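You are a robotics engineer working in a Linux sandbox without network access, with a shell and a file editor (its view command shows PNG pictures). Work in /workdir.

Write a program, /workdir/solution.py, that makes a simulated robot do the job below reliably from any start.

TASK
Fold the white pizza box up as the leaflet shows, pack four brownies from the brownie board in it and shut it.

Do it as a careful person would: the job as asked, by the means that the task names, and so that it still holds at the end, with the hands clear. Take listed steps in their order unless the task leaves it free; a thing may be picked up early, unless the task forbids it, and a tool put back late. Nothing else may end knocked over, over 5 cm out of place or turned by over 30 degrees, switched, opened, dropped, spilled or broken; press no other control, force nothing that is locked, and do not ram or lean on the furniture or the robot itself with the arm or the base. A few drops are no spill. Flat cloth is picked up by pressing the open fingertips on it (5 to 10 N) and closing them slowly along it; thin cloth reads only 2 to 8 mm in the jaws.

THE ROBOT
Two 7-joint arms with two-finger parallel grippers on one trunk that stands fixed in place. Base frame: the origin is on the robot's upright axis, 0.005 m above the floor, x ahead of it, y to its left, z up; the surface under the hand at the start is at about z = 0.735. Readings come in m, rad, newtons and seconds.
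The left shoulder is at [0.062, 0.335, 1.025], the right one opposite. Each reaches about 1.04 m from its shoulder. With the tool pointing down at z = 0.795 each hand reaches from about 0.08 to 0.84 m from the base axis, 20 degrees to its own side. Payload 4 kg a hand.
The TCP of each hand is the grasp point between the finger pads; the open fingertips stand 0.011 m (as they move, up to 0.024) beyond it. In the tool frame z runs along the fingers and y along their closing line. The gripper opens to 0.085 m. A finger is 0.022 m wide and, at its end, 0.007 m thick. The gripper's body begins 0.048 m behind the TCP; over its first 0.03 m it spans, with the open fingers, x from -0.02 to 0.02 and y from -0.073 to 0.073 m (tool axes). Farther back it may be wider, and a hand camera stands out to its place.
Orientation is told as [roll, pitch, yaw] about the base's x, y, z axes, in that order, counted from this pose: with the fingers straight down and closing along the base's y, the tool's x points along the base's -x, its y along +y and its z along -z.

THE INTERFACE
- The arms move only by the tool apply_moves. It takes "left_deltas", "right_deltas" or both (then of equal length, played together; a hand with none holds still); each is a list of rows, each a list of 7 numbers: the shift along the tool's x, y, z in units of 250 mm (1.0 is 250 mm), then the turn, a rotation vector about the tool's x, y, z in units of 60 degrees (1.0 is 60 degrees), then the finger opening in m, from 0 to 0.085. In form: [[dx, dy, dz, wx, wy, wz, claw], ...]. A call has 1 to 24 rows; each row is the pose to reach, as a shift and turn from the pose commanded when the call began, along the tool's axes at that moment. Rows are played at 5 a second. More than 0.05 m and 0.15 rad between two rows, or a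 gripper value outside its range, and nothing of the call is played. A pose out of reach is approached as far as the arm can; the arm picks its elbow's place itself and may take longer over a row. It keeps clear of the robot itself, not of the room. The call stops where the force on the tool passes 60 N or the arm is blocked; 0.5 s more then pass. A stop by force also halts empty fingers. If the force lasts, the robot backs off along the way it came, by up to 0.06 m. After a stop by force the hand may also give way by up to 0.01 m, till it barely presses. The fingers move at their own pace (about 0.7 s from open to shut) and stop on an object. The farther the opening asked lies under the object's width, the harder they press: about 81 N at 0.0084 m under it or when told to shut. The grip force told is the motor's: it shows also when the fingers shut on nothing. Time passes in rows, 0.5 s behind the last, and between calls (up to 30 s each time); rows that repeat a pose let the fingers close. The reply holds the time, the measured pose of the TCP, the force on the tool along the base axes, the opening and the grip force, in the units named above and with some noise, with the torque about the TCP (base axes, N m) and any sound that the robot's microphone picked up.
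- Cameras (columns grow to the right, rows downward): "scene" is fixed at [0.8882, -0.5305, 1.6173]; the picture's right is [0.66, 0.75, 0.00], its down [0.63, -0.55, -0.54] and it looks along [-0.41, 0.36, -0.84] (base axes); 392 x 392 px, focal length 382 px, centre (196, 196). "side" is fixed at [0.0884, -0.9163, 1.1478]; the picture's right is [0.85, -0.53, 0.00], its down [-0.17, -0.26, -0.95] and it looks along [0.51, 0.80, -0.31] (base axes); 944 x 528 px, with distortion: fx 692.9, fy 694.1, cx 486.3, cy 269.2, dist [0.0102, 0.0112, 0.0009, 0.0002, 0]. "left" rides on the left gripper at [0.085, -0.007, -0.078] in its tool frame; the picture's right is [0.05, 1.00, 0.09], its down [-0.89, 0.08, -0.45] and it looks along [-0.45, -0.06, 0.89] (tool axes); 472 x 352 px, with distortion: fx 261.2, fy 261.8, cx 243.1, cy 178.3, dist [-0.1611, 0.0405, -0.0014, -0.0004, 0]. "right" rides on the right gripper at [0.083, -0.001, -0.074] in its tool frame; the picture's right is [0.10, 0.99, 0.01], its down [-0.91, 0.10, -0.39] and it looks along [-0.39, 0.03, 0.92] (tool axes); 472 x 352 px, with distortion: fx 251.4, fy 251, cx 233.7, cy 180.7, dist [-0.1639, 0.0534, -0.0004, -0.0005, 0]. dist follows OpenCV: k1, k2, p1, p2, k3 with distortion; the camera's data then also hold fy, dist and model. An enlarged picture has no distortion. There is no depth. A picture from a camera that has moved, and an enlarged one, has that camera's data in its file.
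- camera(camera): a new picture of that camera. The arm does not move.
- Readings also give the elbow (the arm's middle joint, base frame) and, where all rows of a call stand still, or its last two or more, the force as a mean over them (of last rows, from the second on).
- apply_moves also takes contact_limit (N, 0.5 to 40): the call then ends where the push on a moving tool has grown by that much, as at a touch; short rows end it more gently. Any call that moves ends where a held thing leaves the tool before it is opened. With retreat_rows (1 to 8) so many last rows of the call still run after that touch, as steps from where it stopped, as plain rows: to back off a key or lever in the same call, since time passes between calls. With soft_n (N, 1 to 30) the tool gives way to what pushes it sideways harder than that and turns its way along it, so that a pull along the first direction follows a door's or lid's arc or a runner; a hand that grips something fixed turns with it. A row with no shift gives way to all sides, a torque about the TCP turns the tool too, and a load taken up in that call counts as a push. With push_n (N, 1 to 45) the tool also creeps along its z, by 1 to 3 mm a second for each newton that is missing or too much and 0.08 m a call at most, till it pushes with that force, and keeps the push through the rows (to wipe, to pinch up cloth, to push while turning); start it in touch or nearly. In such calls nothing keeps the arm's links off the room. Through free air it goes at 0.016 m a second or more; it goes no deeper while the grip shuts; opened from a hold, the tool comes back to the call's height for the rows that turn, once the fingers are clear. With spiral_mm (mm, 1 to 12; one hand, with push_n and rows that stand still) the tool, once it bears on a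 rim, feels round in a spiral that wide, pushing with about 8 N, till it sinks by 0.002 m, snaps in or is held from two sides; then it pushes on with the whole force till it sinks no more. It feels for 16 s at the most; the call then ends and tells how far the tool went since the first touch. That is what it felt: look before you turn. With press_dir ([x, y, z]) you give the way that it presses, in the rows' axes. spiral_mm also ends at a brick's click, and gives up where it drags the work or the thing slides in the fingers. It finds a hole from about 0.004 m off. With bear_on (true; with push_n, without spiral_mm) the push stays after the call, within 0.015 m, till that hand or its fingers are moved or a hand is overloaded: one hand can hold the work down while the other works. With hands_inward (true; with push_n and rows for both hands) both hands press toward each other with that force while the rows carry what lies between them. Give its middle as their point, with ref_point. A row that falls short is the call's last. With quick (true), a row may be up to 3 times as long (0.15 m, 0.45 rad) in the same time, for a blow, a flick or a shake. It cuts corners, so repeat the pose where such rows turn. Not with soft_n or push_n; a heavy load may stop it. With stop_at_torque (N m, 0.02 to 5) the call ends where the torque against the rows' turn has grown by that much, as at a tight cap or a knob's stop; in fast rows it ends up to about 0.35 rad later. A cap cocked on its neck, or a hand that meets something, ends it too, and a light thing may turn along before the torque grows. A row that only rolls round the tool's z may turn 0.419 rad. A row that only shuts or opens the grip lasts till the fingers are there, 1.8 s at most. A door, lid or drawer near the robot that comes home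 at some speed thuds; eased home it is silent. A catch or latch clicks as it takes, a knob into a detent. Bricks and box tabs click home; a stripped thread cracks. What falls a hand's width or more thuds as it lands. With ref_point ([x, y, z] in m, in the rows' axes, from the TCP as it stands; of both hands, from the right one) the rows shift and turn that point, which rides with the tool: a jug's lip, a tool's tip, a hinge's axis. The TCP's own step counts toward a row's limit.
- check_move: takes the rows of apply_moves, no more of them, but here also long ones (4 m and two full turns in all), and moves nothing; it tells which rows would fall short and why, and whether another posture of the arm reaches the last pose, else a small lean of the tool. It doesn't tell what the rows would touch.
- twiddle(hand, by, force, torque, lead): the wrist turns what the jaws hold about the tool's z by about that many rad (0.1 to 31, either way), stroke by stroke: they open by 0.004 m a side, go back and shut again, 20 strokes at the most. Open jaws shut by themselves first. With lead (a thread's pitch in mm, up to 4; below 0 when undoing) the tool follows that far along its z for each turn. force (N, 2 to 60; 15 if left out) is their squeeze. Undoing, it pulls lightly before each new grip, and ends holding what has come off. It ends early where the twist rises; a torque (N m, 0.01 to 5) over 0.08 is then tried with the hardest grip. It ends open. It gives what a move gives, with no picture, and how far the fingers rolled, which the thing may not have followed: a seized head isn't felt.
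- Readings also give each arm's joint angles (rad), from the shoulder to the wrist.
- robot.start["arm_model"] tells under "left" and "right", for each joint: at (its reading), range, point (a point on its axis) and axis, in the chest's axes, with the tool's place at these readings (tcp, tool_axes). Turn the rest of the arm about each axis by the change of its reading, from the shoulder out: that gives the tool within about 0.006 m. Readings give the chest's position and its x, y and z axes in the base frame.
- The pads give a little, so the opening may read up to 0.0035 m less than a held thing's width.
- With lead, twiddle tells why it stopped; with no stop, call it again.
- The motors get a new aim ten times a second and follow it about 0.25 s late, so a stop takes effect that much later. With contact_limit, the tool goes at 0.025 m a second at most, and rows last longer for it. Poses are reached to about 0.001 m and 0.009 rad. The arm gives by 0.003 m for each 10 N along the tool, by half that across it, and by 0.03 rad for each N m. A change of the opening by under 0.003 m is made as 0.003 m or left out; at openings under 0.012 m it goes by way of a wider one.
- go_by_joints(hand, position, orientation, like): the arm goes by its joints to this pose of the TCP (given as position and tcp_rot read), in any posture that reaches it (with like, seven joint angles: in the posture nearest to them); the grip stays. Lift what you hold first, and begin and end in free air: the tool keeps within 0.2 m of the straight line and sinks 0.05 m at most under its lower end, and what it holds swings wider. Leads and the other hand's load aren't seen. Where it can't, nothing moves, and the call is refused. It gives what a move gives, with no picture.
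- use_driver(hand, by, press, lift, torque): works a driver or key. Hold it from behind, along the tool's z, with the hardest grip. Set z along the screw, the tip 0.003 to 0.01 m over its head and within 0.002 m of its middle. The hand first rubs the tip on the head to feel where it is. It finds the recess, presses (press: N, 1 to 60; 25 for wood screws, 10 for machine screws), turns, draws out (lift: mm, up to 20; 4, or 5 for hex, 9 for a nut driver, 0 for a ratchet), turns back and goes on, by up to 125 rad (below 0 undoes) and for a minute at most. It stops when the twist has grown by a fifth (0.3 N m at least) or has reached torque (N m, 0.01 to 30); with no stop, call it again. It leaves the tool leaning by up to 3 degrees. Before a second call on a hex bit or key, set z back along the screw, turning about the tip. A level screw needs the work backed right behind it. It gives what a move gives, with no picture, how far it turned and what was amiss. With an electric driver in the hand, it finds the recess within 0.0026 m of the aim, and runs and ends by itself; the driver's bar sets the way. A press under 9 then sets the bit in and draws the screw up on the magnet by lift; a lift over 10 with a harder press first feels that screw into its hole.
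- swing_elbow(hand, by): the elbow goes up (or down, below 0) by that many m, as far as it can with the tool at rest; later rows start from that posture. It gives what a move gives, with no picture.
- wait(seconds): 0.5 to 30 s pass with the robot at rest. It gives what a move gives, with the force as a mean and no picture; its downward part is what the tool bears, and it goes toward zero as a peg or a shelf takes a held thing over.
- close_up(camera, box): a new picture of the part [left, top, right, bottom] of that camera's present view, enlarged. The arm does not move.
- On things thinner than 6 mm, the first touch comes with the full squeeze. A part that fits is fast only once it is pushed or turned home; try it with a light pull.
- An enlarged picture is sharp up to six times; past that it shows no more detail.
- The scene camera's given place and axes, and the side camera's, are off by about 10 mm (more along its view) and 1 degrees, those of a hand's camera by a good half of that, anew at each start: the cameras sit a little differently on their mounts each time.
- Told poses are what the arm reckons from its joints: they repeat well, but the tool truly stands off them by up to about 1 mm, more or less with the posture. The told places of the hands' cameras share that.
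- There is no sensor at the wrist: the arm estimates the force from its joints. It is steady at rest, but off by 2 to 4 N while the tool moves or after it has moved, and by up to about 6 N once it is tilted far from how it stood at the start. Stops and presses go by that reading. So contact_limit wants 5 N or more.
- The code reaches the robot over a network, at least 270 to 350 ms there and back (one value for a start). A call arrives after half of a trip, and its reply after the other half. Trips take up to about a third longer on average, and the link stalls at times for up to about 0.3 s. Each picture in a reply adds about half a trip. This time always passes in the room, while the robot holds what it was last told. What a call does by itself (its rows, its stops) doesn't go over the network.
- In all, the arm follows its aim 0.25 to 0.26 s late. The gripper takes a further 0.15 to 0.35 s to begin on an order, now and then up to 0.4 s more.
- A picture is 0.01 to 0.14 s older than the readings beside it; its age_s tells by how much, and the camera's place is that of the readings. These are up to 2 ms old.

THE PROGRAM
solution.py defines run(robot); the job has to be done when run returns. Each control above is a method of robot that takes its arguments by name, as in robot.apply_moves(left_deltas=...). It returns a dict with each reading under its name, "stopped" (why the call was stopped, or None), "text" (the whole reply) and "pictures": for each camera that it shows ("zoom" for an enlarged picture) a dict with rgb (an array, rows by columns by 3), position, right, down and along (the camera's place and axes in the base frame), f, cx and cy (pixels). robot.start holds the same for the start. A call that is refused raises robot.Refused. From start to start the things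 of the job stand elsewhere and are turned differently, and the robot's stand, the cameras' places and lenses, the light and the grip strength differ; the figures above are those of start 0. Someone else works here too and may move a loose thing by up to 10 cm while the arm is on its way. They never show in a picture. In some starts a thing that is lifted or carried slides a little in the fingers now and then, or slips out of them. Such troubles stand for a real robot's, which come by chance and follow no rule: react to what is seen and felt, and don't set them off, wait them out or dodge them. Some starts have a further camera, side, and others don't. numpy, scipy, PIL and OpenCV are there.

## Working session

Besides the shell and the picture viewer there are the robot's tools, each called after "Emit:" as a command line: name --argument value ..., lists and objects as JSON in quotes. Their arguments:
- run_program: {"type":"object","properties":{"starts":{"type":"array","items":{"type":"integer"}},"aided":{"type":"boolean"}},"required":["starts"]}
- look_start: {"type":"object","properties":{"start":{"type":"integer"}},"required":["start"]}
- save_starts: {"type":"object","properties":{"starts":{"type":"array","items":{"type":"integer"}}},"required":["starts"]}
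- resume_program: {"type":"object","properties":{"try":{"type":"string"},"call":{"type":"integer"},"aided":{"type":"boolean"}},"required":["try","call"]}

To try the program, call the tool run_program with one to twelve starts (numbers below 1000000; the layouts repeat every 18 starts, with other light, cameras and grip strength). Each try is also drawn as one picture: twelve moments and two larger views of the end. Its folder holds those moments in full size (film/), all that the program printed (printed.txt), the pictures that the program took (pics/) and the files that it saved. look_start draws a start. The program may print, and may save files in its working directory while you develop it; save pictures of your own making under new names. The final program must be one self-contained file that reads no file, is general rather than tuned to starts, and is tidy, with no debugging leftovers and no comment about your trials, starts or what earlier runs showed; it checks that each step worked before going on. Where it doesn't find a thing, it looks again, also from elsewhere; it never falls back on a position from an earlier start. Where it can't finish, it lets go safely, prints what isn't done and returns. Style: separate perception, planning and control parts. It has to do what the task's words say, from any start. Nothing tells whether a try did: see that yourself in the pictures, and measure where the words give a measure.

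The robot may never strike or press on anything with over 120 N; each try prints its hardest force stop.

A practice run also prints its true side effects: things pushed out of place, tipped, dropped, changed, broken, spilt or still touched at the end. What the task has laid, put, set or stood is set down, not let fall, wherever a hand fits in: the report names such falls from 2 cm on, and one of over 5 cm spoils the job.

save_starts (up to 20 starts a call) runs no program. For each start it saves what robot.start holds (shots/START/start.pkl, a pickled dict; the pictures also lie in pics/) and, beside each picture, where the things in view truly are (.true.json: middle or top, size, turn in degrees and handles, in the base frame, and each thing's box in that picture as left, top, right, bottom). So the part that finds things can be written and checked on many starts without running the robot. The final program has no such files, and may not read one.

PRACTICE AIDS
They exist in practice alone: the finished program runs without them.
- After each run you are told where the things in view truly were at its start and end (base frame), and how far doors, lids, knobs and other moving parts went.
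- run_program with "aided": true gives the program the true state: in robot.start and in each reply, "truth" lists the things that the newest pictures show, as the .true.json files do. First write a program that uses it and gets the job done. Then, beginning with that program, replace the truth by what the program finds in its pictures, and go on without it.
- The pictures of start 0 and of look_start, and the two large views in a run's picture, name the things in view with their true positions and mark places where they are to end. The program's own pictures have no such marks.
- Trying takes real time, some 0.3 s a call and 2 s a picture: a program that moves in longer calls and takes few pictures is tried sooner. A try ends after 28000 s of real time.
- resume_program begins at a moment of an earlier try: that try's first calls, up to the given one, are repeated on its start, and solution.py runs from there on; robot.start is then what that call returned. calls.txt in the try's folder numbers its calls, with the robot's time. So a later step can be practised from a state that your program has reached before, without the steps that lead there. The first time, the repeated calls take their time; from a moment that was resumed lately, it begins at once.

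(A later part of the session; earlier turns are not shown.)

Emit:
run_program --starts '[106,107,108,109,110,111,112,113,114,115,116,117]'

```text
start 106: the program ran to its end; ended at 916 s after 413 calls; force stops 0; side effects: none; picture: runs/168_start106/film.png
truly, at the start (base frame, m): white pizza box middle [0.431, 0.138, 0.748], turned -51.0 degrees; brownie middle [0.508, -0.102, 0.771], turned 119.0 degrees; white pizza box inside top [0.432, 0.139, 0.75], turned -51.0 degrees; brownie middle [0.397, -0.096, 0.771], turned 73.0 degrees; brownie middle [0.375, -0.206, 0.771], turned -39.0 degrees; brownie middle [0.501, -0.191, 0.771], turned 40.0 degrees; brownie board middle [0.441, -0.168, 0.752], turned -89.0 degrees; white pizza box left side middle [0.363, 0.222, 0.748], turned to 0.0 degrees (shut 90.0, open 0.0); white pizza box back wall middle [0.507, 0.2, 0.748], turned to -0.0 degrees (shut 90.0, open 0.0); white pizza box left back ear middle [0.439, 0.283, 0.748], turned to 0.0 degrees (shut 90.0, open 0.0); white pizza box front wall middle [0.354, 0.076, 0.748], turned to -0.0 degrees (shut 90.0, open 0.0); white pizza box left front ear middle [0.285, 0.159, 0.748], turned to -0.0 degrees (shut 90.0, open 0.0); white pizza box right side middle [0.498, 0.054, 0.748], turned to 0.0 degrees (shut 90.0, open 0.0); white pizza box wall top middle [0.335, 0.061, 0.748], turned to -0.0 degrees (shut 90.0, open 0.0); white pizza box right back ear middle [0.574, 0.115, 0.748], turned to 0.0 degrees (shut 90.0, open 0.0); white pizza box inner wall middle [0.315, 0.046, 0.748], turned to 0.0 degrees (shut 90.0, open 0.0)
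truly, at the end (base frame, m): white pizza box middle [0.451, 0.192, 0.748], turned -30.0 degrees; brownie middle [0.44, 0.242, 0.763], turned -30.0 degrees; white pizza box inside top [0.452, 0.194, 0.75], turned -30.0 degrees; brownie middle [0.5, 0.207, 0.763], turned 60.0 degrees; brownie middle [0.409, 0.19, 0.763], turned 60.0 degrees; brownie middle [0.47, 0.156, 0.763], turned 150.0 degrees; white pizza box left back ear middle [0.434, 0.287, 0.77], turned to 89.5 degrees (shut 90.0, open 0.0); brownie board middle [0.441, -0.168, 0.752], turned -89.0 degrees; white pizza box back wall middle [0.49, 0.259, 0.77], turned to 89.2 degrees (shut 90.0, open 0.0); white pizza box lid middle [0.454, 0.197, 0.788], turned to 93.5 degrees (shut 90.0, open 0.0); white pizza box right back ear middle [0.542, 0.225, 0.77], turned to 89.5 degrees (shut 90.0, open 0.0); white pizza box left lid wing middle [0.382, 0.236, 0.771], turned to 90.5 degrees (shut 90.0, open 0.0); white pizza box left side middle [0.376, 0.236, 0.77], turned to 89.4 degrees (shut 90.0, open 0.0); box leaflet middle [0.746, -0.369, 0.879], turned -88.0 degrees; white pizza box right lid wing middle [0.524, 0.154, 0.771], turned to 90.4 degrees (shut 90.0, open 0.0); white pizza box right side middle [0.526, 0.149, 0.77], turned to 89.4 degrees (shut 90.0, open 0.0)
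truly, parts that move: white pizza box left side turns from 90 (shut) to 0 (open) degrees: 0 at the start, 0 to 135.2 on the way, 89.4 at the end; white pizza box back wall turns from 90 (shut) to 0 (open) degrees: -0 at the start, -0.1 to 90.1 on the way, 89.2 at the end; white pizza box left back ear turns from 90 (shut) to 0 (open) degrees: 0 at the start, -1.8 to 171.5 on the way, 89.5 at the end; white pizza box front wall turns from 90 (shut) to 0 (open) degrees: -0 at the start, -0 to 91.9 on the way, 89.3 at the end; white pizza box left front ear turns from 90 (shut) to 0 (open) degrees: -0 at the start, -1.8 to 143.4 on the way, 89.5 at the end; white pizza box right side turns from 90 (shut) to 0 (open) degrees: 0 at the start, 0 to 138.1 on the way, 89.4 at the end; white pizza box wall top turns from 90 (shut) to 0 (open) degrees: -0 at the start, -0 to 90.6 on the way, 87.2 at the end; white pizza box right back ear turns from 90 (shut) to 0 (open) degrees: 0 at the start, -7.7 to 171.6 on the way, 89.5 at the end
The box is folded, packed and shut.

start 107: the program ran to its end; ended at 885 s after 419 calls; force stops 0; side effects: none; picture: runs/168_start107/film.png
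truly, at the start (base frame, m): white pizza box middle [0.454, 0.155, 0.74], turned -111.0 degrees; brownie middle [0.522, -0.261, 0.765], turned -175.0 degrees; white pizza box inside top [0.455, 0.154, 0.742], turned -111.0 degrees; brownie middle [0.463, -0.186, 0.765], turned -7.0 degrees; brownie middle [0.489, -0.113, 0.765], turned 64.0 degrees; brownie middle [0.583, -0.196, 0.765], turned 113.0 degrees; white pizza box back wall middle [0.545, 0.12, 0.74], turned to -0.0 degrees (shut 90.0, open 0.0); white pizza box left back ear middle [0.583, 0.221, 0.74], turned to 0.0 degrees (shut 90.0, open 0.0); white pizza box left side middle [0.492, 0.256, 0.74], turned to 0.0 degrees (shut 90.0, open 0.0); white pizza box lid middle [0.632, 0.087, 0.74], turned to 0.0 degrees (shut 90.0, open 0.0); white pizza box right back ear middle [0.506, 0.019, 0.74], turned to 0.0 degrees (shut 90.0, open 0.0); brownie board middle [0.517, -0.193, 0.745], turned 57.0 degrees; white pizza box right side middle [0.415, 0.054, 0.74], turned to 0.0 degrees (shut 90.0, open 0.0); white pizza box left lid wing middle [0.67, 0.177, 0.74], turned to 0.0 degrees (shut 90.0, open 0.0); white pizza box front wall middle [0.362, 0.19, 0.74], turned to -0.0 degrees (shut 90.0, open 0.0); white pizza box right lid wing middle [0.6, -0.006, 0.74], turned to 0.0 degrees (shut 90.0, open 0.0)
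truly, at the end (base frame, m): white pizza box middle [0.451, 0.198, 0.74], turned -30.0 degrees; brownie middle [0.441, 0.249, 0.755], turned 60.0 degrees; white pizza box inside top [0.452, 0.199, 0.742], turned -30.0 degrees; brownie middle [0.502, 0.213, 0.755], turned -30.0 degrees; brownie middle [0.411, 0.195, 0.755], turned 150.0 degrees; brownie middle [0.471, 0.161, 0.755], turned 150.0 degrees; brownie board middle [0.517, -0.193, 0.745], turned 57.0 degrees; white pizza box left back ear middle [0.434, 0.293, 0.762], turned to 89.4 degrees (shut 90.0, open 0.0); white pizza box back wall middle [0.49, 0.265, 0.762], turned to 87.2 degrees (shut 90.0, open 0.0); white pizza box lid middle [0.454, 0.204, 0.78], turned to 95.1 degrees (shut 90.0, open 0.0); white pizza box right back ear middle [0.542, 0.23, 0.762], turned to 89.4 degrees (shut 90.0, open 0.0); white pizza box left lid wing middle [0.383, 0.243, 0.764], turned to 92.8 degrees (shut 90.0, open 0.0); white pizza box left side middle [0.376, 0.241, 0.762], turned to 89.6 degrees (shut 90.0, open 0.0); white pizza box right lid wing middle [0.524, 0.161, 0.764], turned to 90.7 degrees (shut 90.0, open 0.0); white pizza box right side middle [0.526, 0.154, 0.762], turned to 89.6 degrees (shut 90.0, open 0.0); white pizza box wall top middle [0.414, 0.134, 0.783], turned to 90.3 degrees (shut 90.0, open 0.0)
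truly, parts that move: white pizza box back wall turns from 90 (shut) to 0 (open) degrees: -0 at the start, -0.4 to 87.7 on the way, 87.2 at the end; white pizza box left back ear turns from 90 (shut) to 0 (open) degrees: 0 at the start, -7.2 to 172 on the way, 89.4 at the end; white pizza box left side turns from 90 (shut) to 0 (open) degrees: 0 at the start, 0 to 137.8 on the way, 89.6 at the end; white pizza box lid turns from 90 (shut) to 0 (open) degrees: 0 at the start, 0 to 95.1 on the way, 95.1 at the end; white pizza box right back ear turns from 90 (shut) to 0 (open) degrees: 0 at the start, -4.4 to 172 on the way, 89.4 at the end; white pizza box right side turns from 90 (shut) to 0 (open) degrees: 0 at the start, 0 to 136.5 on the way, 89.6 at the end; white pizza box left lid wing turns from 90 (shut) to 0 (open) degrees: 0 at the start, 0 to 172 on the way, 92.8 at the end; white pizza box front wall turns from 90 (shut) to 0 (open) degrees: -0 at the start, -0 to 91.8 on the way, 89.3 at the end
The box is folded, packed and shut.

start 108: the program ran to its end; ended at 914 s after 411 calls; force stops 0; side effects: none; picture: runs/168_start108/film.png
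truly, at the start (base frame, m): white pizza box middle [0.529, 0.042, 0.737], turned 9.0 degrees; brownie middle [0.517, -0.35, 0.76], turned 29.0 degrees; white pizza box inside top [0.529, 0.044, 0.738], turned 9.0 degrees; brownie middle [0.427, -0.301, 0.76], turned -126.0 degrees; brownie middle [0.353, -0.324, 0.76], turned -2.0 degrees; brownie middle [0.408, -0.396, 0.76], turned 85.0 degrees; white pizza box left side middle [0.422, 0.025, 0.737], turned to 0.0 degrees (shut 90.0, open 0.0); white pizza box left back ear middle [0.407, 0.121, 0.737], turned to 0.0 degrees (shut 90.0, open 0.0); white pizza box left front ear middle [0.439, -0.074, 0.737], turned to -0.0 degrees (shut 90.0, open 0.0); white pizza box back wall middle [0.514, 0.139, 0.737], turned to -0.0 degrees (shut 90.0, open 0.0); white pizza box left lid wing middle [0.401, 0.218, 0.737], turned to 0.0 degrees (shut 90.0, open 0.0); brownie board middle [0.426, -0.348, 0.741], turned -57.0 degrees; white pizza box front wall middle [0.545, -0.055, 0.737], turned to -0.0 degrees (shut 90.0, open 0.0); white pizza box wall top middle [0.549, -0.079, 0.737], turned to -0.0 degrees (shut 90.0, open 0.0); white pizza box lid middle [0.499, 0.231, 0.737], turned to 0.0 degrees (shut 90.0, open 0.0); white pizza box inner wall middle [0.553, -0.103, 0.737], turned to 0.0 degrees (shut 90.0, open 0.0)
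truly, at the end (base frame, m): white pizza box middle [0.499, 0.098, 0.737], turned -1.0 degrees; brownie middle [0.462, 0.135, 0.751], turned 90.0 degrees; white pizza box inside top [0.499, 0.1, 0.738], turned -1.0 degrees; brownie middle [0.532, 0.135, 0.751], turned -1.0 degrees; brownie middle [0.462, 0.076, 0.751], turned -90.0 degrees; brownie middle [0.532, 0.073, 0.751], turned -1.0 degrees; brownie board middle [0.426, -0.348, 0.741], turned -57.0 degrees; white pizza box back wall middle [0.5, 0.176, 0.759], turned to 87.3 degrees (shut 90.0, open 0.0); white pizza box left back ear middle [0.437, 0.172, 0.758], turned to 89.3 degrees (shut 90.0, open 0.0); white pizza box right back ear middle [0.562, 0.171, 0.758], turned to 89.3 degrees (shut 90.0, open 0.0); white pizza box wall top middle [0.498, 0.025, 0.78], turned to 90.8 degrees (shut 90.0, open 0.0); white pizza box front wall middle [0.498, 0.021, 0.759], turned to 89.3 degrees (shut 90.0, open 0.0); white pizza box lid middle [0.499, 0.105, 0.777], turned to 95.4 degrees (shut 90.0, open 0.0); white pizza box left front ear middle [0.438, 0.025, 0.759], turned to 89.5 degrees (shut 90.0, open 0.0); white pizza box inner wall middle [0.498, 0.028, 0.759], turned to 88.2 degrees (shut 90.0, open 0.0); white pizza box right front ear middle [0.557, 0.024, 0.759], turned to 89.5 degrees (shut 90.0, open 0.0)
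truly, parts that move: white pizza box left side turns from 90 (shut) to 0 (open) degrees: 0 at the start, 0 to 139.1 on the way, 89.6 at the end; white pizza box left back ear turns from 90 (shut) to 0 (open) degrees: 0 at the start, -9.8 to 172 on the way, 89.3 at the end; white pizza box left front ear turns from 90 (shut) to 0 (open) degrees: -0 at the start, -9.9 to 141.9 on the way, 89.5 at the end; white pizza box back wall turns from 90 (shut) to 0 (open) degrees: -0 at the start, -0.2 to 87.7 on the way, 87.3 at the end; white pizza box left lid wing turns from 90 (shut) to 0 (open) degrees: 0 at the start, 0 to 172 on the way, 91.6 at the end; white pizza box front wall turns from 90 (shut) to 0 (open) degrees: -0 at the start, -0 to 91.5 on the way, 89.3 at the end; white pizza box wall top turns from 90 (shut) to 0 (open) degrees: -0 at the start, -0 to 98.8 on the way, 90.8 at the end; white pizza box lid turns from 90 (shut) to 0 (open) degrees: 0 at the start, 0 to 95.4 on the way, 95.4 at the end
The box is folded, packed and shut.

start 109: the program ran to its end; ended at 929 s after 431 calls; force stops 0; side effects: none; picture: runs/168_start109/film.png
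truly, at the start (base frame, m): white pizza box middle [0.596, 0.148, 0.742], turned -106.0 degrees; brownie middle [0.547, -0.199, 0.765], turned -112.0 degrees; white pizza box inside top [0.598, 0.147, 0.743], turned -106.0 degrees; brownie middle [0.508, -0.282, 0.765], turned -115.0 degrees; brownie middle [0.492, -0.153, 0.765], turned 117.0 degrees; brownie middle [0.406, -0.209, 0.765], turned 57.0 degrees; brownie board middle [0.494, -0.2, 0.746], turned -39.0 degrees; white pizza box right front ear middle [0.47, 0.071, 0.742], turned to -0.0 degrees (shut 90.0, open 0.0); white pizza box wall top middle [0.477, 0.181, 0.742], turned to -0.0 degrees (shut 90.0, open 0.0); white pizza box inner wall middle [0.454, 0.188, 0.742], turned to 0.0 degrees (shut 90.0, open 0.0); white pizza box front wall middle [0.501, 0.174, 0.742], turned to -0.0 degrees (shut 90.0, open 0.0); white pizza box right side middle [0.567, 0.044, 0.742], turned to 0.0 degrees (shut 90.0, open 0.0); white pizza box left front ear middle [0.529, 0.279, 0.742], turned to -0.0 degrees (shut 90.0, open 0.0); white pizza box right back ear middle [0.661, 0.017, 0.742], turned to 0.0 degrees (shut 90.0, open 0.0); white pizza box left side middle [0.625, 0.252, 0.742], turned to 0.0 degrees (shut 90.0, open 0.0); white pizza box back wall middle [0.691, 0.121, 0.742], turned to -0.0 degrees (shut 90.0, open 0.0)
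truly, at the end (base frame, m): white pizza box middle [0.486, 0.195, 0.742], turned -18.0 degrees; brownie middle [0.464, 0.239, 0.756], turned -108.0 degrees; white pizza box inside top [0.486, 0.196, 0.743], turned -18.0 degrees; brownie middle [0.53, 0.217, 0.756], turned 72.0 degrees; brownie middle [0.446, 0.182, 0.756], turned 72.0 degrees; brownie middle [0.511, 0.16, 0.756], turned -108.0 degrees; brownie board middle [0.494, -0.2, 0.746], turned -39.0 degrees; white pizza box left back ear middle [0.45, 0.284, 0.763], turned to 89.4 degrees (shut 90.0, open 0.0); white pizza box back wall middle [0.51, 0.268, 0.764], turned to 87.9 degrees (shut 90.0, open 0.0); white pizza box lid middle [0.488, 0.201, 0.782], turned to 94.7 degrees (shut 90.0, open 0.0); white pizza box right back ear middle [0.568, 0.245, 0.763], turned to 89.4 degrees (shut 90.0, open 0.0); white pizza box left lid wing middle [0.409, 0.225, 0.765], turned to 88.7 degrees (shut 90.0, open 0.0); white pizza box left side middle [0.403, 0.222, 0.764], turned to 89.5 degrees (shut 90.0, open 0.0); white pizza box right lid wing middle [0.565, 0.173, 0.765], turned to 88.8 degrees (shut 90.0, open 0.0); white pizza box right side middle [0.568, 0.167, 0.764], turned to 89.5 degrees (shut 90.0, open 0.0); white pizza box wall top middle [0.462, 0.125, 0.785], turned to 88.0 degrees (shut 90.0, open 0.0)
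truly, parts that move: white pizza box right front ear turns from 90 (shut) to 0 (open) degrees: -0 at the start, -11.3 to 142.8 on the way, 89.5 at the end; white pizza box wall top turns from 90 (shut) to 0 (open) degrees: -0 at the start, -0 to 98.6 on the way, 88 at the end; white pizza box inner wall turns from 90 (shut) to 0 (open) degrees: 0 at the start, 0 to 115.2 on the way, 91 at the end; white pizza box front wall turns from 90 (shut) to 0 (open) degrees: -0 at the start, -0 to 91.8 on the way, 89.3 at the end; white pizza box right side turns from 90 (shut) to 0 (open) degrees: 0 at the start, 0 to 139.8 on the way, 89.5 at the end; white pizza box left front ear turns from 90 (shut) to 0 (open) degrees: -0 at the start, -13.2 to 142.4 on the way, 89.5 at the end; white pizza box right back ear turns from 90 (shut) to 0 (open) degrees: 0 at the start, -11.3 to 172 on the way, 89.4 at the end; white pizza box left side turns from 90 (shut) to 0 (open) degrees: 0 at the start, 0 to 140.6 on the way, 89.5 at the end
The box is folded, packed and shut.

start 110: the program ran to its end; ended at 891 s after 419 calls; force stops 0; side effects: none; picture: runs/168_start110/film.png
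truly, at the start (base frame, m): white pizza box middle [0.477, 0.198, 0.736], turned -92.0 degrees; brownie middle [0.445, -0.04, 0.761], turned -142.0 degrees; white pizza box inside top [0.479, 0.198, 0.737], turned -92.0 degrees; brownie middle [0.418, -0.147, 0.761], turned 60.0 degrees; brownie middle [0.503, -0.207, 0.761], turned -26.0 degrees; brownie middle [0.539, -0.077, 0.761], turned -102.0 degrees; white pizza box back wall middle [0.575, 0.194, 0.736], turned to -0.0 degrees (shut 90.0, open 0.0); brownie board middle [0.472, -0.126, 0.741], turned 67.0 degrees; white pizza box left side middle [0.481, 0.306, 0.736], turned to 0.0 degrees (shut 90.0, open 0.0); white pizza box right side middle [0.473, 0.09, 0.736], turned to 0.0 degrees (shut 90.0, open 0.0); white pizza box left back ear middle [0.579, 0.302, 0.736], turned to 0.0 degrees (shut 90.0, open 0.0); white pizza box front wall middle [0.379, 0.202, 0.736], turned to -0.0 degrees (shut 90.0, open 0.0); white pizza box right back ear middle [0.57, 0.086, 0.736], turned to 0.0 degrees (shut 90.0, open 0.0); white pizza box wall top middle [0.354, 0.203, 0.736], turned to -0.0 degrees (shut 90.0, open 0.0); box leaflet middle [0.759, -0.16, 0.867], turned -87.0 degrees; white pizza box left front ear middle [0.381, 0.31, 0.736], turned to -0.0 degrees (shut 90.0, open 0.0)
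truly, at the end (base frame, m): white pizza box middle [0.463, 0.203, 0.736], turned -30.0 degrees; brownie middle [0.452, 0.253, 0.751], turned 60.0 degrees; white pizza box inside top [0.464, 0.204, 0.737], turned -30.0 degrees; brownie middle [0.513, 0.218, 0.751], turned -30.0 degrees; brownie middle [0.421, 0.201, 0.751], turned -120.0 degrees; brownie middle [0.482, 0.166, 0.751], turned -120.0 degrees; white pizza box left back ear middle [0.446, 0.298, 0.758], turned to 89.6 degrees (shut 90.0, open 0.0); white pizza box back wall middle [0.502, 0.27, 0.758], turned to 87.2 degrees (shut 90.0, open 0.0); brownie board middle [0.472, -0.126, 0.741], turned 67.0 degrees; white pizza box lid middle [0.466, 0.209, 0.776], turned to 94.9 degrees (shut 90.0, open 0.0); white pizza box left lid wing middle [0.394, 0.248, 0.76], turned to 89.6 degrees (shut 90.0, open 0.0); white pizza box left side middle [0.388, 0.246, 0.758], turned to 89.5 degrees (shut 90.0, open 0.0); white pizza box right back ear middle [0.554, 0.235, 0.758], turned to 89.6 degrees (shut 90.0, open 0.0); box leaflet middle [0.759, -0.16, 0.867], turned -87.0 degrees; white pizza box right lid wing middle [0.536, 0.166, 0.76], turned to 89.5 degrees (shut 90.0, open 0.0); white pizza box wall top middle [0.426, 0.139, 0.78], turned to 81.2 degrees (shut 90.0, open 0.0)
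truly, parts that move: white pizza box back wall turns from 90 (shut) to 0 (open) degrees: -0 at the start, -0.2 to 90.2 on the way, 87.2 at the end; white pizza box left side turns from 90 (shut) to 0 (open) degrees: 0 at the start, 0 to 142 on the way, 89.5 at the end; white pizza box right side turns from 90 (shut) to 0 (open) degrees: 0 at the start, 0 to 140.4 on the way, 89.5 at the end; white pizza box left back ear turns from 90 (shut) to 0 (open) degrees: 0 at the start, -16.7 to 172 on the way, 89.6 at the end; white pizza box front wall turns from 90 (shut) to 0 (open) degrees: -0 at the start, -0 to 91.5 on the way, 89.4 at the end; white pizza box right back ear turns from 90 (shut) to 0 (open) degrees: 0 at the start, -12.6 to 171.9 on the way, 89.6 at the end; white pizza box wall top turns from 90 (shut) to 0 (open) degrees: -0 at the start, -0 to 84.1 on the way, 81.2 at the end; white pizza box left front ear turns from 90 (shut) to 0 (open) degrees: -0 at the start, -16.8 to 144.2 on the way, 89.5 at the end
The box is folded, packed and shut.

start 111: the program ran to its end; ended at 934 s after 418 calls; force stops 0; side effects: none; picture: runs/168_start111/film.png
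truly, at the start (base frame, m): white pizza box middle [0.438, 0.161, 0.736], turned -123.0 degrees; brownie middle [0.463, -0.33, 0.759], turned -173.0 degrees; white pizza box inside top [0.44, 0.16, 0.738], turned -123.0 degrees; brownie middle [0.361, -0.271, 0.759], turned 143.0 degrees; brownie middle [0.448, -0.215, 0.759], turned 20.0 degrees; brownie middle [0.513, -0.262, 0.759], turned 167.0 degrees; brownie board middle [0.46, -0.28, 0.741], turned 135.0 degrees; white pizza box back wall middle [0.521, 0.108, 0.736], turned to -0.0 degrees (shut 90.0, open 0.0); white pizza box right side middle [0.38, 0.07, 0.736], turned to 0.0 degrees (shut 90.0, open 0.0); white pizza box right back ear middle [0.463, 0.018, 0.736], turned to 0.0 degrees (shut 90.0, open 0.0); white pizza box lid middle [0.6, 0.058, 0.736], turned to 0.0 degrees (shut 90.0, open 0.0); white pizza box front wall middle [0.356, 0.214, 0.736], turned to -0.0 degrees (shut 90.0, open 0.0); white pizza box right lid wing middle [0.549, -0.026, 0.736], turned to 0.0 degrees (shut 90.0, open 0.0); white pizza box right front ear middle [0.296, 0.124, 0.736], turned to -0.0 degrees (shut 90.0, open 0.0); white pizza box left side middle [0.497, 0.252, 0.736], turned to 0.0 degrees (shut 90.0, open 0.0); white pizza box left back ear middle [0.579, 0.2, 0.736], turned to 0.0 degrees (shut 90.0, open 0.0)
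truly, at the end (base frame, m): white pizza box middle [0.454, 0.186, 0.736], turned -30.0 degrees; brownie middle [0.441, 0.234, 0.75], turned 149.0 degrees; white pizza box inside top [0.455, 0.187, 0.738], turned -30.0 degrees; brownie middle [0.501, 0.198, 0.75], turned 149.0 degrees; brownie middle [0.411, 0.183, 0.75], turned 59.0 degrees; brownie middle [0.47, 0.146, 0.75], turned 149.0 degrees; brownie board middle [0.46, -0.28, 0.741], turned 135.0 degrees; white pizza box left back ear middle [0.437, 0.281, 0.758], turned to 89.4 degrees (shut 90.0, open 0.0); white pizza box back wall middle [0.493, 0.253, 0.758], turned to 87.3 degrees (shut 90.0, open 0.0); white pizza box lid middle [0.458, 0.192, 0.776], turned to 95.2 degrees (shut 90.0, open 0.0); white pizza box left lid wing middle [0.386, 0.231, 0.76], turned to 91.2 degrees (shut 90.0, open 0.0); white pizza box right back ear middle [0.545, 0.218, 0.758], turned to 89.4 degrees (shut 90.0, open 0.0); white pizza box left side middle [0.379, 0.23, 0.758], turned to 89.6 degrees (shut 90.0, open 0.0); white pizza box right lid wing middle [0.527, 0.149, 0.76], turned to 92.3 degrees (shut 90.0, open 0.0); white pizza box right side middle [0.529, 0.142, 0.758], turned to 89.6 degrees (shut 90.0, open 0.0); white pizza box wall top middle [0.417, 0.122, 0.779], turned to 90.9 degrees (shut 90.0, open 0.0)
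truly, parts that move: white pizza box back wall turns from 90 (shut) to 0 (open) degrees: -0 at the start, -0.3 to 89.9 on the way, 87.3 at the end; white pizza box right side turns from 90 (shut) to 0 (open) degrees: 0 at the start, 0 to 136.8 on the way, 89.6 at the end; white pizza box right back ear turns from 90 (shut) to 0 (open) degrees: 0 at the start, -5 to 172 on the way, 89.4 at the end; white pizza box lid turns from 90 (shut) to 0 (open) degrees: 0 at the start, 0 to 95.2 on the way, 95.2 at the end; white pizza box front wall turns from 90 (shut) to 0 (open) degrees: -0 at the start, -0 to 92 on the way, 89.3 at the end; white pizza box right lid wing turns from 90 (shut) to 0 (open) degrees: 0 at the start, 0 to 172 on the way, 92.3 at the end; white pizza box right front ear turns from 90 (shut) to 0 (open) degrees: -0 at the start, -5 to 144.1 on the way, 89.5 at the end; white pizza box left side turns from 90 (shut) to 0 (open) degrees: 0 at the start, 0 to 136.5 on the way, 89.6 at the end
The box is folded, packed and shut.

start 112: the program ran to its end; ended at 919 s after 421 calls; force stops 0; side effects: none; picture: runs/168_start112/film.png
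truly, at the start (base frame, m): white pizza box middle [0.48, 0.111, 0.742], turned -115.0 degrees; brownie middle [0.436, -0.258, 0.766], turned 90.0 degrees; white pizza box inside top [0.481, 0.11, 0.744], turned -115.0 degrees; brownie middle [0.517, -0.233, 0.766], turned 20.0 degrees; brownie middle [0.548, -0.327, 0.766], turned 18.0 degrees; brownie middle [0.45, -0.334, 0.766], turned 149.0 degrees; white pizza box front wall middle [0.391, 0.153, 0.742], turned to -0.0 degrees (shut 90.0, open 0.0); white pizza box right side middle [0.434, 0.013, 0.742], turned to 0.0 degrees (shut 90.0, open 0.0); white pizza box wall top middle [0.369, 0.164, 0.742], turned to -0.0 degrees (shut 90.0, open 0.0); white pizza box right front ear middle [0.343, 0.056, 0.742], turned to -0.0 degrees (shut 90.0, open 0.0); white pizza box back wall middle [0.569, 0.069, 0.742], turned to -0.0 degrees (shut 90.0, open 0.0); white pizza box inner wall middle [0.346, 0.174, 0.742], turned to 0.0 degrees (shut 90.0, open 0.0); white pizza box left side middle [0.526, 0.209, 0.742], turned to 0.0 degrees (shut 90.0, open 0.0); white pizza box right back ear middle [0.522, -0.028, 0.742], turned to 0.0 degrees (shut 90.0, open 0.0); white pizza box left front ear middle [0.435, 0.251, 0.742], turned to -0.0 degrees (shut 90.0, open 0.0); brownie board middle [0.492, -0.274, 0.747], turned 10.0 degrees
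truly, at the end (base frame, m): white pizza box middle [0.451, 0.168, 0.742], turned -30.0 degrees; brownie middle [0.438, 0.217, 0.757], turned 151.0 degrees; white pizza box inside top [0.452, 0.169, 0.744], turned -30.0 degrees; brownie middle [0.499, 0.182, 0.757], turned 60.0 degrees; brownie middle [0.408, 0.165, 0.757], turned 60.0 degrees; brownie middle [0.469, 0.131, 0.757], turned 61.0 degrees; brownie board middle [0.492, -0.274, 0.747], turned 10.0 degrees; white pizza box left back ear middle [0.433, 0.263, 0.764], turned to 89.4 degrees (shut 90.0, open 0.0); white pizza box back wall middle [0.489, 0.235, 0.764], turned to 87.3 degrees (shut 90.0, open 0.0); white pizza box lid middle [0.454, 0.174, 0.782], turned to 95.4 degrees (shut 90.0, open 0.0); white pizza box right back ear middle [0.541, 0.201, 0.764], turned to 89.4 degrees (shut 90.0, open 0.0); white pizza box left lid wing middle [0.382, 0.213, 0.766], turned to 91.9 degrees (shut 90.0, open 0.0); white pizza box left side middle [0.375, 0.211, 0.764], turned to 89.6 degrees (shut 90.0, open 0.0); box leaflet middle [0.782, -0.345, 0.874], turned -86.0 degrees; white pizza box right lid wing middle [0.524, 0.132, 0.766], turned to 91.6 degrees (shut 90.0, open 0.0); white pizza box right side middle [0.526, 0.125, 0.764], turned to 89.6 degrees (shut 90.0, open 0.0)
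truly, parts that move: white pizza box front wall turns from 90 (shut) to 0 (open) degrees: -0 at the start, -0 to 91.8 on the way, 89.3 at the end; white pizza box right side turns from 90 (shut) to 0 (open) degrees: 0 at the start, 0 to 136.8 on the way, 89.6 at the end; white pizza box wall top turns from 90 (shut) to 0 (open) degrees: -0 at the start, -0 to 98.8 on the way, 89.9 at the end; white pizza box right front ear turns from 90 (shut) to 0 (open) degrees: -0 at the start, -5.1 to 142.7 on the way, 89.5 at the end; white pizza box back wall turns from 90 (shut) to 0 (open) degrees: -0 at the start, -0.3 to 88.2 on the way, 87.3 at the end; white pizza box inner wall turns from 90 (shut) to 0 (open) degrees: 0 at the start, 0 to 109.6 on the way, 89.1 at the end; white pizza box left side turns from 90 (shut) to 0 (open) degrees: 0 at the start, 0 to 137.4 on the way, 89.6 at the end; white pizza box right back ear turns from 90 (shut) to 0 (open) degrees: 0 at the start, -5.1 to 172 on the way, 89.4 at the end
The box is folded, packed and shut.

start 113: the program ran to its end; ended at 1364 s after 762 calls; force stops 0; side effects: none; picture: runs/168_start113/film.png
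truly, at the start (base frame, m): white pizza box middle [0.391, 0.291, 0.751], turned -24.0 degrees; brownie middle [0.406, -0.175, 0.775], turned -176.0 degrees; white pizza box inside top [0.391, 0.293, 0.752], turned -24.0 degrees; brownie middle [0.46, -0.02, 0.775], turned -162.0 degrees; brownie middle [0.385, -0.031, 0.775], turned -108.0 degrees; brownie middle [0.5, -0.121, 0.775], turned -112.0 degrees; brownie board middle [0.446, -0.091, 0.755], turned 107.0 degrees; white pizza box right side middle [0.49, 0.247, 0.751], turned to 0.0 degrees (shut 90.0, open 0.0); white pizza box right back ear middle [0.529, 0.337, 0.751], turned to 0.0 degrees (shut 90.0, open 0.0); white pizza box back wall middle [0.43, 0.381, 0.751], turned to -0.0 degrees (shut 90.0, open 0.0); white pizza box right front ear middle [0.449, 0.156, 0.751], turned to -0.0 degrees (shut 90.0, open 0.0); white pizza box front wall middle [0.351, 0.201, 0.751], turned to -0.0 degrees (shut 90.0, open 0.0); white pizza box wall top middle [0.341, 0.178, 0.751], turned to -0.0 degrees (shut 90.0, open 0.0); box leaflet middle [0.77, -0.159, 0.882], turned -104.0 degrees; white pizza box right lid wing middle [0.559, 0.429, 0.751], turned to 0.0 degrees (shut 90.0, open 0.0); white pizza box left side middle [0.292, 0.335, 0.751], turned to 0.0 degrees (shut 90.0, open 0.0)
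truly, at the end (base frame, m): white pizza box middle [0.451, 0.178, 0.751], turned -30.0 degrees; brownie middle [0.44, 0.229, 0.766], turned -120.0 degrees; white pizza box inside top [0.452, 0.18, 0.752], turned -30.0 degrees; brownie middle [0.454, 0.039, 0.763], turned -157.0 degrees; brownie middle [0.401, -0.042, 0.775], turned -115.0 degrees; brownie middle [0.404, -0.187, 0.775], turned 176.0 degrees; white pizza box lid flap middle [0.525, 0.306, 0.924], turned to 49.9 degrees (shut 90.0, open 0.0); white pizza box left lid wing middle [0.442, 0.323, 0.849], turned to 94.5 degrees (shut 90.0, open 0.0); white pizza box wall top middle [0.415, 0.115, 0.794], turned to 90.1 degrees (shut 90.0, open 0.0); white pizza box lid middle [0.519, 0.295, 0.842], turned to 40.2 degrees (shut 90.0, open 0.0); white pizza box inner wall middle [0.416, 0.118, 0.772], turned to 88.9 degrees (shut 90.0, open 0.0); white pizza box front wall middle [0.413, 0.112, 0.772], turned to 89.3 degrees (shut 90.0, open 0.0); white pizza box right lid wing middle [0.582, 0.242, 0.849], turned to 94.1 degrees (shut 90.0, open 0.0); white pizza box right front ear middle [0.466, 0.085, 0.772], turned to 89.5 degrees (shut 90.0, open 0.0); white pizza box left front ear middle [0.363, 0.144, 0.772], turned to 89.5 degrees (shut 90.0, open 0.0); white pizza box right side middle [0.526, 0.135, 0.772], turned to 89.4 degrees (shut 90.0, open 0.0)
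truly, parts that move: white pizza box right side turns from 90 (shut) to 0 (open) degrees: 0 at the start, 0 to 134.3 on the way, 89.4 at the end; white pizza box right back ear turns from 90 (shut) to 0 (open) degrees: 0 at the start, -0.4 to 171.9 on the way, 92.2 at the end; white pizza box back wall turns from 90 (shut) to 0 (open) degrees: -0 at the start, -0.2 to 83 on the way, 31.9 at the end; white pizza box right front ear turns from 90 (shut) to 0 (open) degrees: -0 at the start, -0.4 to 140.7 on the way, 89.5 at the end; white pizza box front wall turns from 90 (shut) to 0 (open) degrees: -0 at the start, -0 to 92.1 on the way, 89.3 at the end; white pizza box wall top turns from 90 (shut) to 0 (open) degrees: -0 at the start, -0 to 99.2 on the way, 90.1 at the end; white pizza box right lid wing turns from 90 (shut) to 0 (open) degrees: 0 at the start, 0 to 172 on the way, 94.1 at the end; white pizza box left side turns from 90 (shut) to 0 (open) degrees: 0 at the start, 0 to 137.7 on the way, 89.4 at the end
Trying again: a finger meets something beside the brownie.
Trying again: a finger meets something beside the brownie.
Trying again: a finger meets something beside the brownie.
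Trying again: a finger meets something beside the brownie.
Trying again: a finger meets something beside the brownie.
Trying again: a finger meets something beside the brownie.
Trying again: a finger meets something beside the brownie.
Trying again: a finger meets something beside the brownie.
Trying again: a finger meets something beside the brownie.
Trying again: a finger meets something beside the brownie.
Trying again: a finger meets something beside the brownie.
Trying again: a finger meets something beside the brownie.
Trying again: a finger meets something beside the brownie.
Trying again: a finger meets something beside the brownie.
Trying again: a finger meets something beside the brownie.
Trying again: a finger meets something beside the brownie.
Trying again: a finger meets something beside the brownie.
Trying again: a finger meets something beside the brownie.
Trying again: a finger meets something beside the brownie.
Trying again: a finger meets something beside the brownie.
Trying again: a finger meets something beside the brownie.
Stopped: not all four brownies are in the box. Not done: packing the brownies, shutting the box.

start 114: the program ran to its end; ended at 897 s after 428 calls; force stops 0; side effects: none; picture: runs/168_start114/film.png
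truly, at the start (base frame, m): white pizza box middle [0.448, 0.12, 0.751], turned -92.0 degrees; brownie middle [0.544, -0.19, 0.774], turned 114.0 degrees; white pizza box inside top [0.449, 0.12, 0.752], turned -92.0 degrees; brownie middle [0.49, -0.095, 0.774], turned -130.0 degrees; brownie middle [0.573, -0.098, 0.774], turned 163.0 degrees; brownie middle [0.454, -0.197, 0.774], turned -45.0 degrees; white pizza box left back ear middle [0.548, 0.225, 0.751], turned to 0.0 degrees (shut 90.0, open 0.0); white pizza box back wall middle [0.546, 0.117, 0.751], turned to -0.0 degrees (shut 90.0, open 0.0); white pizza box left side middle [0.451, 0.228, 0.751], turned to 0.0 degrees (shut 90.0, open 0.0); white pizza box left lid wing middle [0.645, 0.213, 0.751], turned to 0.0 degrees (shut 90.0, open 0.0); white pizza box lid middle [0.639, 0.115, 0.751], turned to 0.0 degrees (shut 90.0, open 0.0); white pizza box right back ear middle [0.542, 0.009, 0.751], turned to 0.0 degrees (shut 90.0, open 0.0); white pizza box left front ear middle [0.351, 0.231, 0.751], turned to -0.0 degrees (shut 90.0, open 0.0); white pizza box front wall middle [0.349, 0.123, 0.751], turned to -0.0 degrees (shut 90.0, open 0.0); brownie board middle [0.516, -0.144, 0.755], turned 165.0 degrees; white pizza box right side middle [0.445, 0.012, 0.751], turned to 0.0 degrees (shut 90.0, open 0.0)
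truly, at the end (base frame, m): white pizza box middle [0.465, 0.226, 0.751], turned -21.0 degrees; brownie middle [0.444, 0.272, 0.766], turned -111.0 degrees; white pizza box inside top [0.465, 0.227, 0.752], turned -21.0 degrees; brownie middle [0.51, 0.248, 0.766], turned 159.0 degrees; brownie middle [0.423, 0.216, 0.766], turned -22.0 degrees; brownie middle [0.488, 0.192, 0.766], turned 159.0 degrees; white pizza box left back ear middle [0.433, 0.317, 0.772], turned to 89.3 degrees (shut 90.0, open 0.0); white pizza box back wall middle [0.493, 0.298, 0.773], turned to 87.3 degrees (shut 90.0, open 0.0); white pizza box lid middle [0.467, 0.232, 0.791], turned to 95.3 degrees (shut 90.0, open 0.0); brownie board middle [0.516, -0.144, 0.755], turned 165.0 degrees; white pizza box right back ear middle [0.549, 0.272, 0.772], turned to 89.3 degrees (shut 90.0, open 0.0); white pizza box left lid wing middle [0.39, 0.26, 0.774], turned to 90.2 degrees (shut 90.0, open 0.0); white pizza box left side middle [0.384, 0.257, 0.773], turned to 89.6 degrees (shut 90.0, open 0.0); white pizza box right lid wing middle [0.543, 0.201, 0.774], turned to 89.7 degrees (shut 90.0, open 0.0); white pizza box right side middle [0.546, 0.195, 0.773], turned to 89.6 degrees (shut 90.0, open 0.0); white pizza box wall top middle [0.438, 0.157, 0.794], turned to 91.0 degrees (shut 90.0, open 0.0)
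truly, parts that move: white pizza box left back ear turns from 90 (shut) to 0 (open) degrees: 0 at the start, -12.7 to 172 on the way, 89.3 at the end; white pizza box back wall turns from 90 (shut) to 0 (open) degrees: -0 at the start, -0.2 to 87.5 on the way, 87.3 at the end; white pizza box left side turns from 90 (shut) to 0 (open) degrees: 0 at the start, 0 to 140.4 on the way, 89.6 at the end; white pizza box left lid wing turns from 90 (shut) to 0 (open) degrees: 0 at the start, 0 to 172 on the way, 90.2 at the end; white pizza box lid turns from 90 (shut) to 0 (open) degrees: 0 at the start, 0 to 95.3 on the way, 95.3 at the end; white pizza box right back ear turns from 90 (shut) to 0 (open) degrees: 0 at the start, -14.4 to 172 on the way, 89.3 at the end; white pizza box left front ear turns from 90 (shut) to 0 (open) degrees: -0 at the start, -12.7 to 141.5 on the way, 89.5 at the end; white pizza box front wall turns from 90 (shut) to 0 (open) degrees: -0 at the start, -0 to 91.6 on the way, 89.3 at the end
The box is folded, packed and shut.

start 115: the program ran to its end; ended at 956 s after 432 calls; force stops 0; side effects: none; picture: runs/168_start115/film.png
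truly, at the start (base frame, m): white pizza box middle [0.49, 0.038, 0.746], turned -55.0 degrees; brownie middle [0.427, -0.333, 0.769], turned -6.0 degrees; white pizza box inside top [0.492, 0.039, 0.747], turned -55.0 degrees; brownie middle [0.356, -0.279, 0.769], turned 161.0 degrees; brownie middle [0.483, -0.262, 0.769], turned -172.0 degrees; brownie middle [0.437, -0.191, 0.769], turned -93.0 degrees; white pizza box front wall middle [0.41, -0.019, 0.746], turned to -0.0 degrees (shut 90.0, open 0.0); white pizza box wall top middle [0.39, -0.033, 0.746], turned to -0.0 degrees (shut 90.0, open 0.0); white pizza box left front ear middle [0.346, 0.068, 0.746], turned to -0.0 degrees (shut 90.0, open 0.0); white pizza box inner wall middle [0.37, -0.047, 0.746], turned to 0.0 degrees (shut 90.0, open 0.0); white pizza box left side middle [0.428, 0.127, 0.746], turned to 0.0 degrees (shut 90.0, open 0.0); brownie board middle [0.44, -0.275, 0.751], turned 143.0 degrees; white pizza box right front ear middle [0.471, -0.108, 0.746], turned to -0.0 degrees (shut 90.0, open 0.0); box leaflet middle [0.765, -0.44, 0.877], turned -109.0 degrees; white pizza box right side middle [0.553, -0.05, 0.746], turned to 0.0 degrees (shut 90.0, open 0.0); white pizza box back wall middle [0.571, 0.095, 0.746], turned to -0.0 degrees (shut 90.0, open 0.0)
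truly, at the end (base frame, m): white pizza box middle [0.445, 0.155, 0.746], turned -32.0 degrees; brownie middle [0.433, 0.203, 0.76], turned -32.0 degrees; white pizza box inside top [0.446, 0.157, 0.747], turned -32.0 degrees; brownie middle [0.492, 0.165, 0.76], turned -122.0 degrees; brownie middle [0.402, 0.153, 0.76], turned 148.0 degrees; brownie middle [0.461, 0.116, 0.76], turned -32.0 degrees; brownie board middle [0.44, -0.275, 0.751], turned 143.0 degrees; white pizza box left back ear middle [0.431, 0.251, 0.768], turned to 89.3 degrees (shut 90.0, open 0.0); white pizza box back wall middle [0.486, 0.221, 0.768], turned to 87.2 degrees (shut 90.0, open 0.0); white pizza box left lid wing middle [0.378, 0.203, 0.769], turned to 89.1 degrees (shut 90.0, open 0.0); white pizza box lid middle [0.449, 0.161, 0.786], turned to 95.4 degrees (shut 90.0, open 0.0); white pizza box right back ear middle [0.537, 0.185, 0.767], turned to 89.3 degrees (shut 90.0, open 0.0); white pizza box left side middle [0.372, 0.201, 0.768], turned to 89.6 degrees (shut 90.0, open 0.0); white pizza box right lid wing middle [0.518, 0.116, 0.769], turned to 89.1 degrees (shut 90.0, open 0.0); box leaflet middle [0.765, -0.44, 0.877], turned -109.0 degrees; white pizza box right side middle [0.519, 0.11, 0.768], turned to 89.8 degrees (shut 90.0, open 0.0)
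truly, parts that move: white pizza box front wall turns from 90 (shut) to 0 (open) degrees: -0 at the start, -0 to 91.9 on the way, 89.3 at the end; white pizza box wall top turns from 90 (shut) to 0 (open) degrees: -0 at the start, -0 to 99 on the way, 90.5 at the end; white pizza box left front ear turns from 90 (shut) to 0 (open) degrees: -0 at the start, -8.5 to 142.6 on the way, 89.5 at the end; white pizza box inner wall turns from 90 (shut) to 0 (open) degrees: 0 at the start, 0 to 114.4 on the way, 88.6 at the end; white pizza box left side turns from 90 (shut) to 0 (open) degrees: 0 at the start, 0 to 138.5 on the way, 89.6 at the end; white pizza box right front ear turns from 90 (shut) to 0 (open) degrees: -0 at the start, -13 to 142.8 on the way, 89.5 at the end; white pizza box right side turns from 90 (shut) to 0 (open) degrees: 0 at the start, 0 to 140.5 on the way, 89.8 at the end; white pizza box back wall turns from 90 (shut) to 0 (open) degrees: -0 at the start, -0.2 to 87.2 on the way, 87.2 at the end
The box is folded, packed and shut.

start 116: the program ran to its end; ended at 912 s after 421 calls; force stops 0; side effects: none; picture: runs/168_start116/film.png
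truly, at the start (base frame, m): white pizza box middle [0.531, 0.191, 0.741], turned -100.0 degrees; brownie middle [0.425, -0.118, 0.764], turned -172.0 degrees; white pizza box inside top [0.533, 0.191, 0.742], turned -100.0 degrees; brownie middle [0.493, -0.177, 0.764], turned -79.0 degrees; brownie middle [0.35, -0.161, 0.764], turned -179.0 degrees; brownie middle [0.416, -0.237, 0.764], turned -153.0 degrees; white pizza box front wall middle [0.434, 0.208, 0.741], turned to -0.0 degrees (shut 90.0, open 0.0); white pizza box right side middle [0.512, 0.084, 0.741], turned to 0.0 degrees (shut 90.0, open 0.0); white pizza box wall top middle [0.41, 0.212, 0.741], turned to -0.0 degrees (shut 90.0, open 0.0); white pizza box back wall middle [0.628, 0.174, 0.741], turned to -0.0 degrees (shut 90.0, open 0.0); white pizza box left side middle [0.55, 0.298, 0.741], turned to 0.0 degrees (shut 90.0, open 0.0); white pizza box right front ear middle [0.414, 0.102, 0.741], turned to -0.0 degrees (shut 90.0, open 0.0); white pizza box inner wall middle [0.386, 0.216, 0.741], turned to 0.0 degrees (shut 90.0, open 0.0); white pizza box right back ear middle [0.609, 0.068, 0.741], turned to 0.0 degrees (shut 90.0, open 0.0); white pizza box left front ear middle [0.451, 0.315, 0.741], turned to -0.0 degrees (shut 90.0, open 0.0); white pizza box left back ear middle [0.646, 0.28, 0.741], turned to 0.0 degrees (shut 90.0, open 0.0)
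truly, at the end (base frame, m): white pizza box middle [0.47, 0.212, 0.741], turned -20.0 degrees; brownie middle [0.451, 0.258, 0.755], turned 160.0 degrees; white pizza box inside top [0.471, 0.214, 0.742], turned -20.0 degrees; brownie middle [0.517, 0.234, 0.755], turned 160.0 degrees; brownie middle [0.43, 0.2, 0.755], turned -110.0 degrees; brownie middle [0.495, 0.177, 0.755], turned -110.0 degrees; white pizza box left back ear middle [0.437, 0.303, 0.763], turned to 89.4 degrees (shut 90.0, open 0.0); white pizza box back wall middle [0.497, 0.285, 0.763], turned to 88.2 degrees (shut 90.0, open 0.0); brownie board middle [0.435, -0.183, 0.745], turned -53.0 degrees; white pizza box lid middle [0.473, 0.218, 0.781], turned to 93.9 degrees (shut 90.0, open 0.0); white pizza box right back ear middle [0.554, 0.26, 0.763], turned to 89.4 degrees (shut 90.0, open 0.0); white pizza box left lid wing middle [0.394, 0.244, 0.765], turned to 88.7 degrees (shut 90.0, open 0.0); white pizza box left side middle [0.389, 0.242, 0.763], turned to 89.4 degrees (shut 90.0, open 0.0); white pizza box right lid wing middle [0.549, 0.188, 0.765], turned to 88.7 degrees (shut 90.0, open 0.0); white pizza box right side middle [0.552, 0.183, 0.763], turned to 89.4 degrees (shut 90.0, open 0.0); white pizza box wall top middle [0.445, 0.143, 0.784], turned to 82.2 degrees (shut 90.0, open 0.0)
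truly, parts that move: white pizza box front wall turns from 90 (shut) to 0 (open) degrees: -0 at the start, -0 to 91.8 on the way, 89.4 at the end; white pizza box right side turns from 90 (shut) to 0 (open) degrees: 0 at the start, 0 to 140.4 on the way, 89.4 at the end; white pizza box wall top turns from 90 (shut) to 0 (open) degrees: -0 at the start, -0 to 84.2 on the way, 82.2 at the end; white pizza box back wall turns from 90 (shut) to 0 (open) degrees: -0 at the start, -0.1 to 90.1 on the way, 88.2 at the end; white pizza box left side turns from 90 (shut) to 0 (open) degrees: 0 at the start, 0 to 140.9 on the way, 89.4 at the end; white pizza box right front ear turns from 90 (shut) to 0 (open) degrees: -0 at the start, -12.7 to 142.9 on the way, 89.5 at the end; white pizza box inner wall turns from 90 (shut) to 0 (open) degrees: 0 at the start, 0 to 114.1 on the way, 96.7 at the end; white pizza box right back ear turns from 90 (shut) to 0 (open) degrees: 0 at the start, -12.7 to 171.3 on the way, 89.4 at the end
The box is folded, packed and shut.

start 117: the program ran to its end; ended at 511 s after 232 calls; force stops 0; side effects: none; picture: runs/168_start117/film.png
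truly, at the start (base frame, m): white pizza box middle [0.597, 0.124, 0.751], turned -3.0 degrees; brownie middle [0.549, -0.224, 0.775], turned 73.0 degrees; white pizza box inside top [0.597, 0.126, 0.753], turned -3.0 degrees; brownie middle [0.648, -0.216, 0.775], turned -81.0 degrees; brownie middle [0.511, -0.166, 0.775], turned -146.0 degrees; brownie middle [0.588, -0.127, 0.775], turned 32.0 degrees; white pizza box left side middle [0.489, 0.131, 0.751], turned to 0.0 degrees (shut 90.0, open 0.0); white pizza box left front ear middle [0.484, 0.03, 0.751], turned to -0.0 degrees (shut 90.0, open 0.0); white pizza box front wall middle [0.592, 0.026, 0.751], turned to -0.0 degrees (shut 90.0, open 0.0); white pizza box wall top middle [0.59, 0.001, 0.751], turned to -0.0 degrees (shut 90.0, open 0.0); white pizza box inner wall middle [0.589, -0.023, 0.751], turned to 0.0 degrees (shut 90.0, open 0.0); white pizza box left back ear middle [0.495, 0.228, 0.751], turned to 0.0 degrees (shut 90.0, open 0.0); white pizza box back wall middle [0.603, 0.222, 0.751], turned to -0.0 degrees (shut 90.0, open 0.0); white pizza box right side middle [0.705, 0.118, 0.751], turned to 0.0 degrees (shut 90.0, open 0.0); white pizza box right front ear middle [0.699, 0.018, 0.751], turned to -0.0 degrees (shut 90.0, open 0.0); brownie board middle [0.575, -0.18, 0.756], turned 104.0 degrees
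truly, at the end (base frame, m): white pizza box middle [0.52, 0.187, 0.751], turned -93.0 degrees; brownie middle [0.549, -0.224, 0.775], turned 73.0 degrees; white pizza box inside top [0.522, 0.187, 0.753], turned -93.0 degrees; brownie middle [0.648, -0.216, 0.775], turned -81.0 degrees; brownie middle [0.511, -0.166, 0.775], turned -146.0 degrees; brownie middle [0.588, -0.127, 0.775], turned 32.0 degrees; white pizza box inner wall middle [0.388, 0.195, 0.795], turned to 1.2 degrees (shut 90.0, open 0.0); white pizza box wall top middle [0.406, 0.194, 0.778], turned to 6.5 degrees (shut 90.0, open 0.0); white pizza box front wall middle [0.426, 0.193, 0.764], turned to 35.0 degrees (shut 90.0, open 0.0); white pizza box left front ear middle [0.443, 0.259, 0.779], turned to 73.3 degrees (shut 90.0, open 0.0); white pizza box right front ear middle [0.437, 0.126, 0.779], turned to 76.0 degrees (shut 90.0, open 0.0); white pizza box left side middle [0.526, 0.279, 0.772], turned to 74.9 degrees (shut 90.0, open 0.0); white pizza box right side middle [0.515, 0.096, 0.772], turned to 75.5 degrees (shut 90.0, open 0.0); white pizza box left back ear middle [0.596, 0.251, 0.778], turned to 92.1 degrees (shut 90.0, open 0.0); white pizza box right back ear middle [0.588, 0.115, 0.778], turned to 92.3 degrees (shut 90.0, open 0.0); white pizza box back wall middle [0.618, 0.181, 0.751], turned to 0.0 degrees (shut 90.0, open 0.0)
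truly, parts that move: white pizza box left side turns from 90 (shut) to 0 (open) degrees: 0 at the start, 0 to 134.6 on the way, 74.9 at the end; white pizza box left front ear turns from 90 (shut) to 0 (open) degrees: -0 at the start, -0.9 to 138.8 on the way, 73.3 at the end; white pizza box front wall turns from 90 (shut) to 0 (open) degrees: -0 at the start, -0 to 75.1 on the way, 35 at the end; white pizza box wall top turns from 90 (shut) to 0 (open) degrees: -0 at the start, -0 to 15.5 on the way, 6.5 at the end; white pizza box inner wall turns from 90 (shut) to 0 (open) degrees: 0 at the start, 0 to 8.2 on the way, 1.2 at the end; white pizza box left back ear turns from 90 (shut) to 0 (open) degrees: 0 at the start, -0.9 to 172 on the way, 92.1 at the end; white pizza box back wall turns from 90 (shut) to 0 (open) degrees: -0 at the start, -0.1 to -0 on the way, 0 at the end; white pizza box right side turns from 90 (shut) to 0 (open) degrees: 0 at the start, 0 to 134.6 on the way, 75.5 at the end
Trying again: the front's creases aren't broken.
Trying again: the front's creases aren't broken.
Trying again: the front's creases aren't broken.
Trying again: the front's creases aren't broken.
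Stopped: the front's creases aren't broken. Not done: locking the front wall, raising the lid, folding the lid's flaps, packing the brownies, shutting the box.
```

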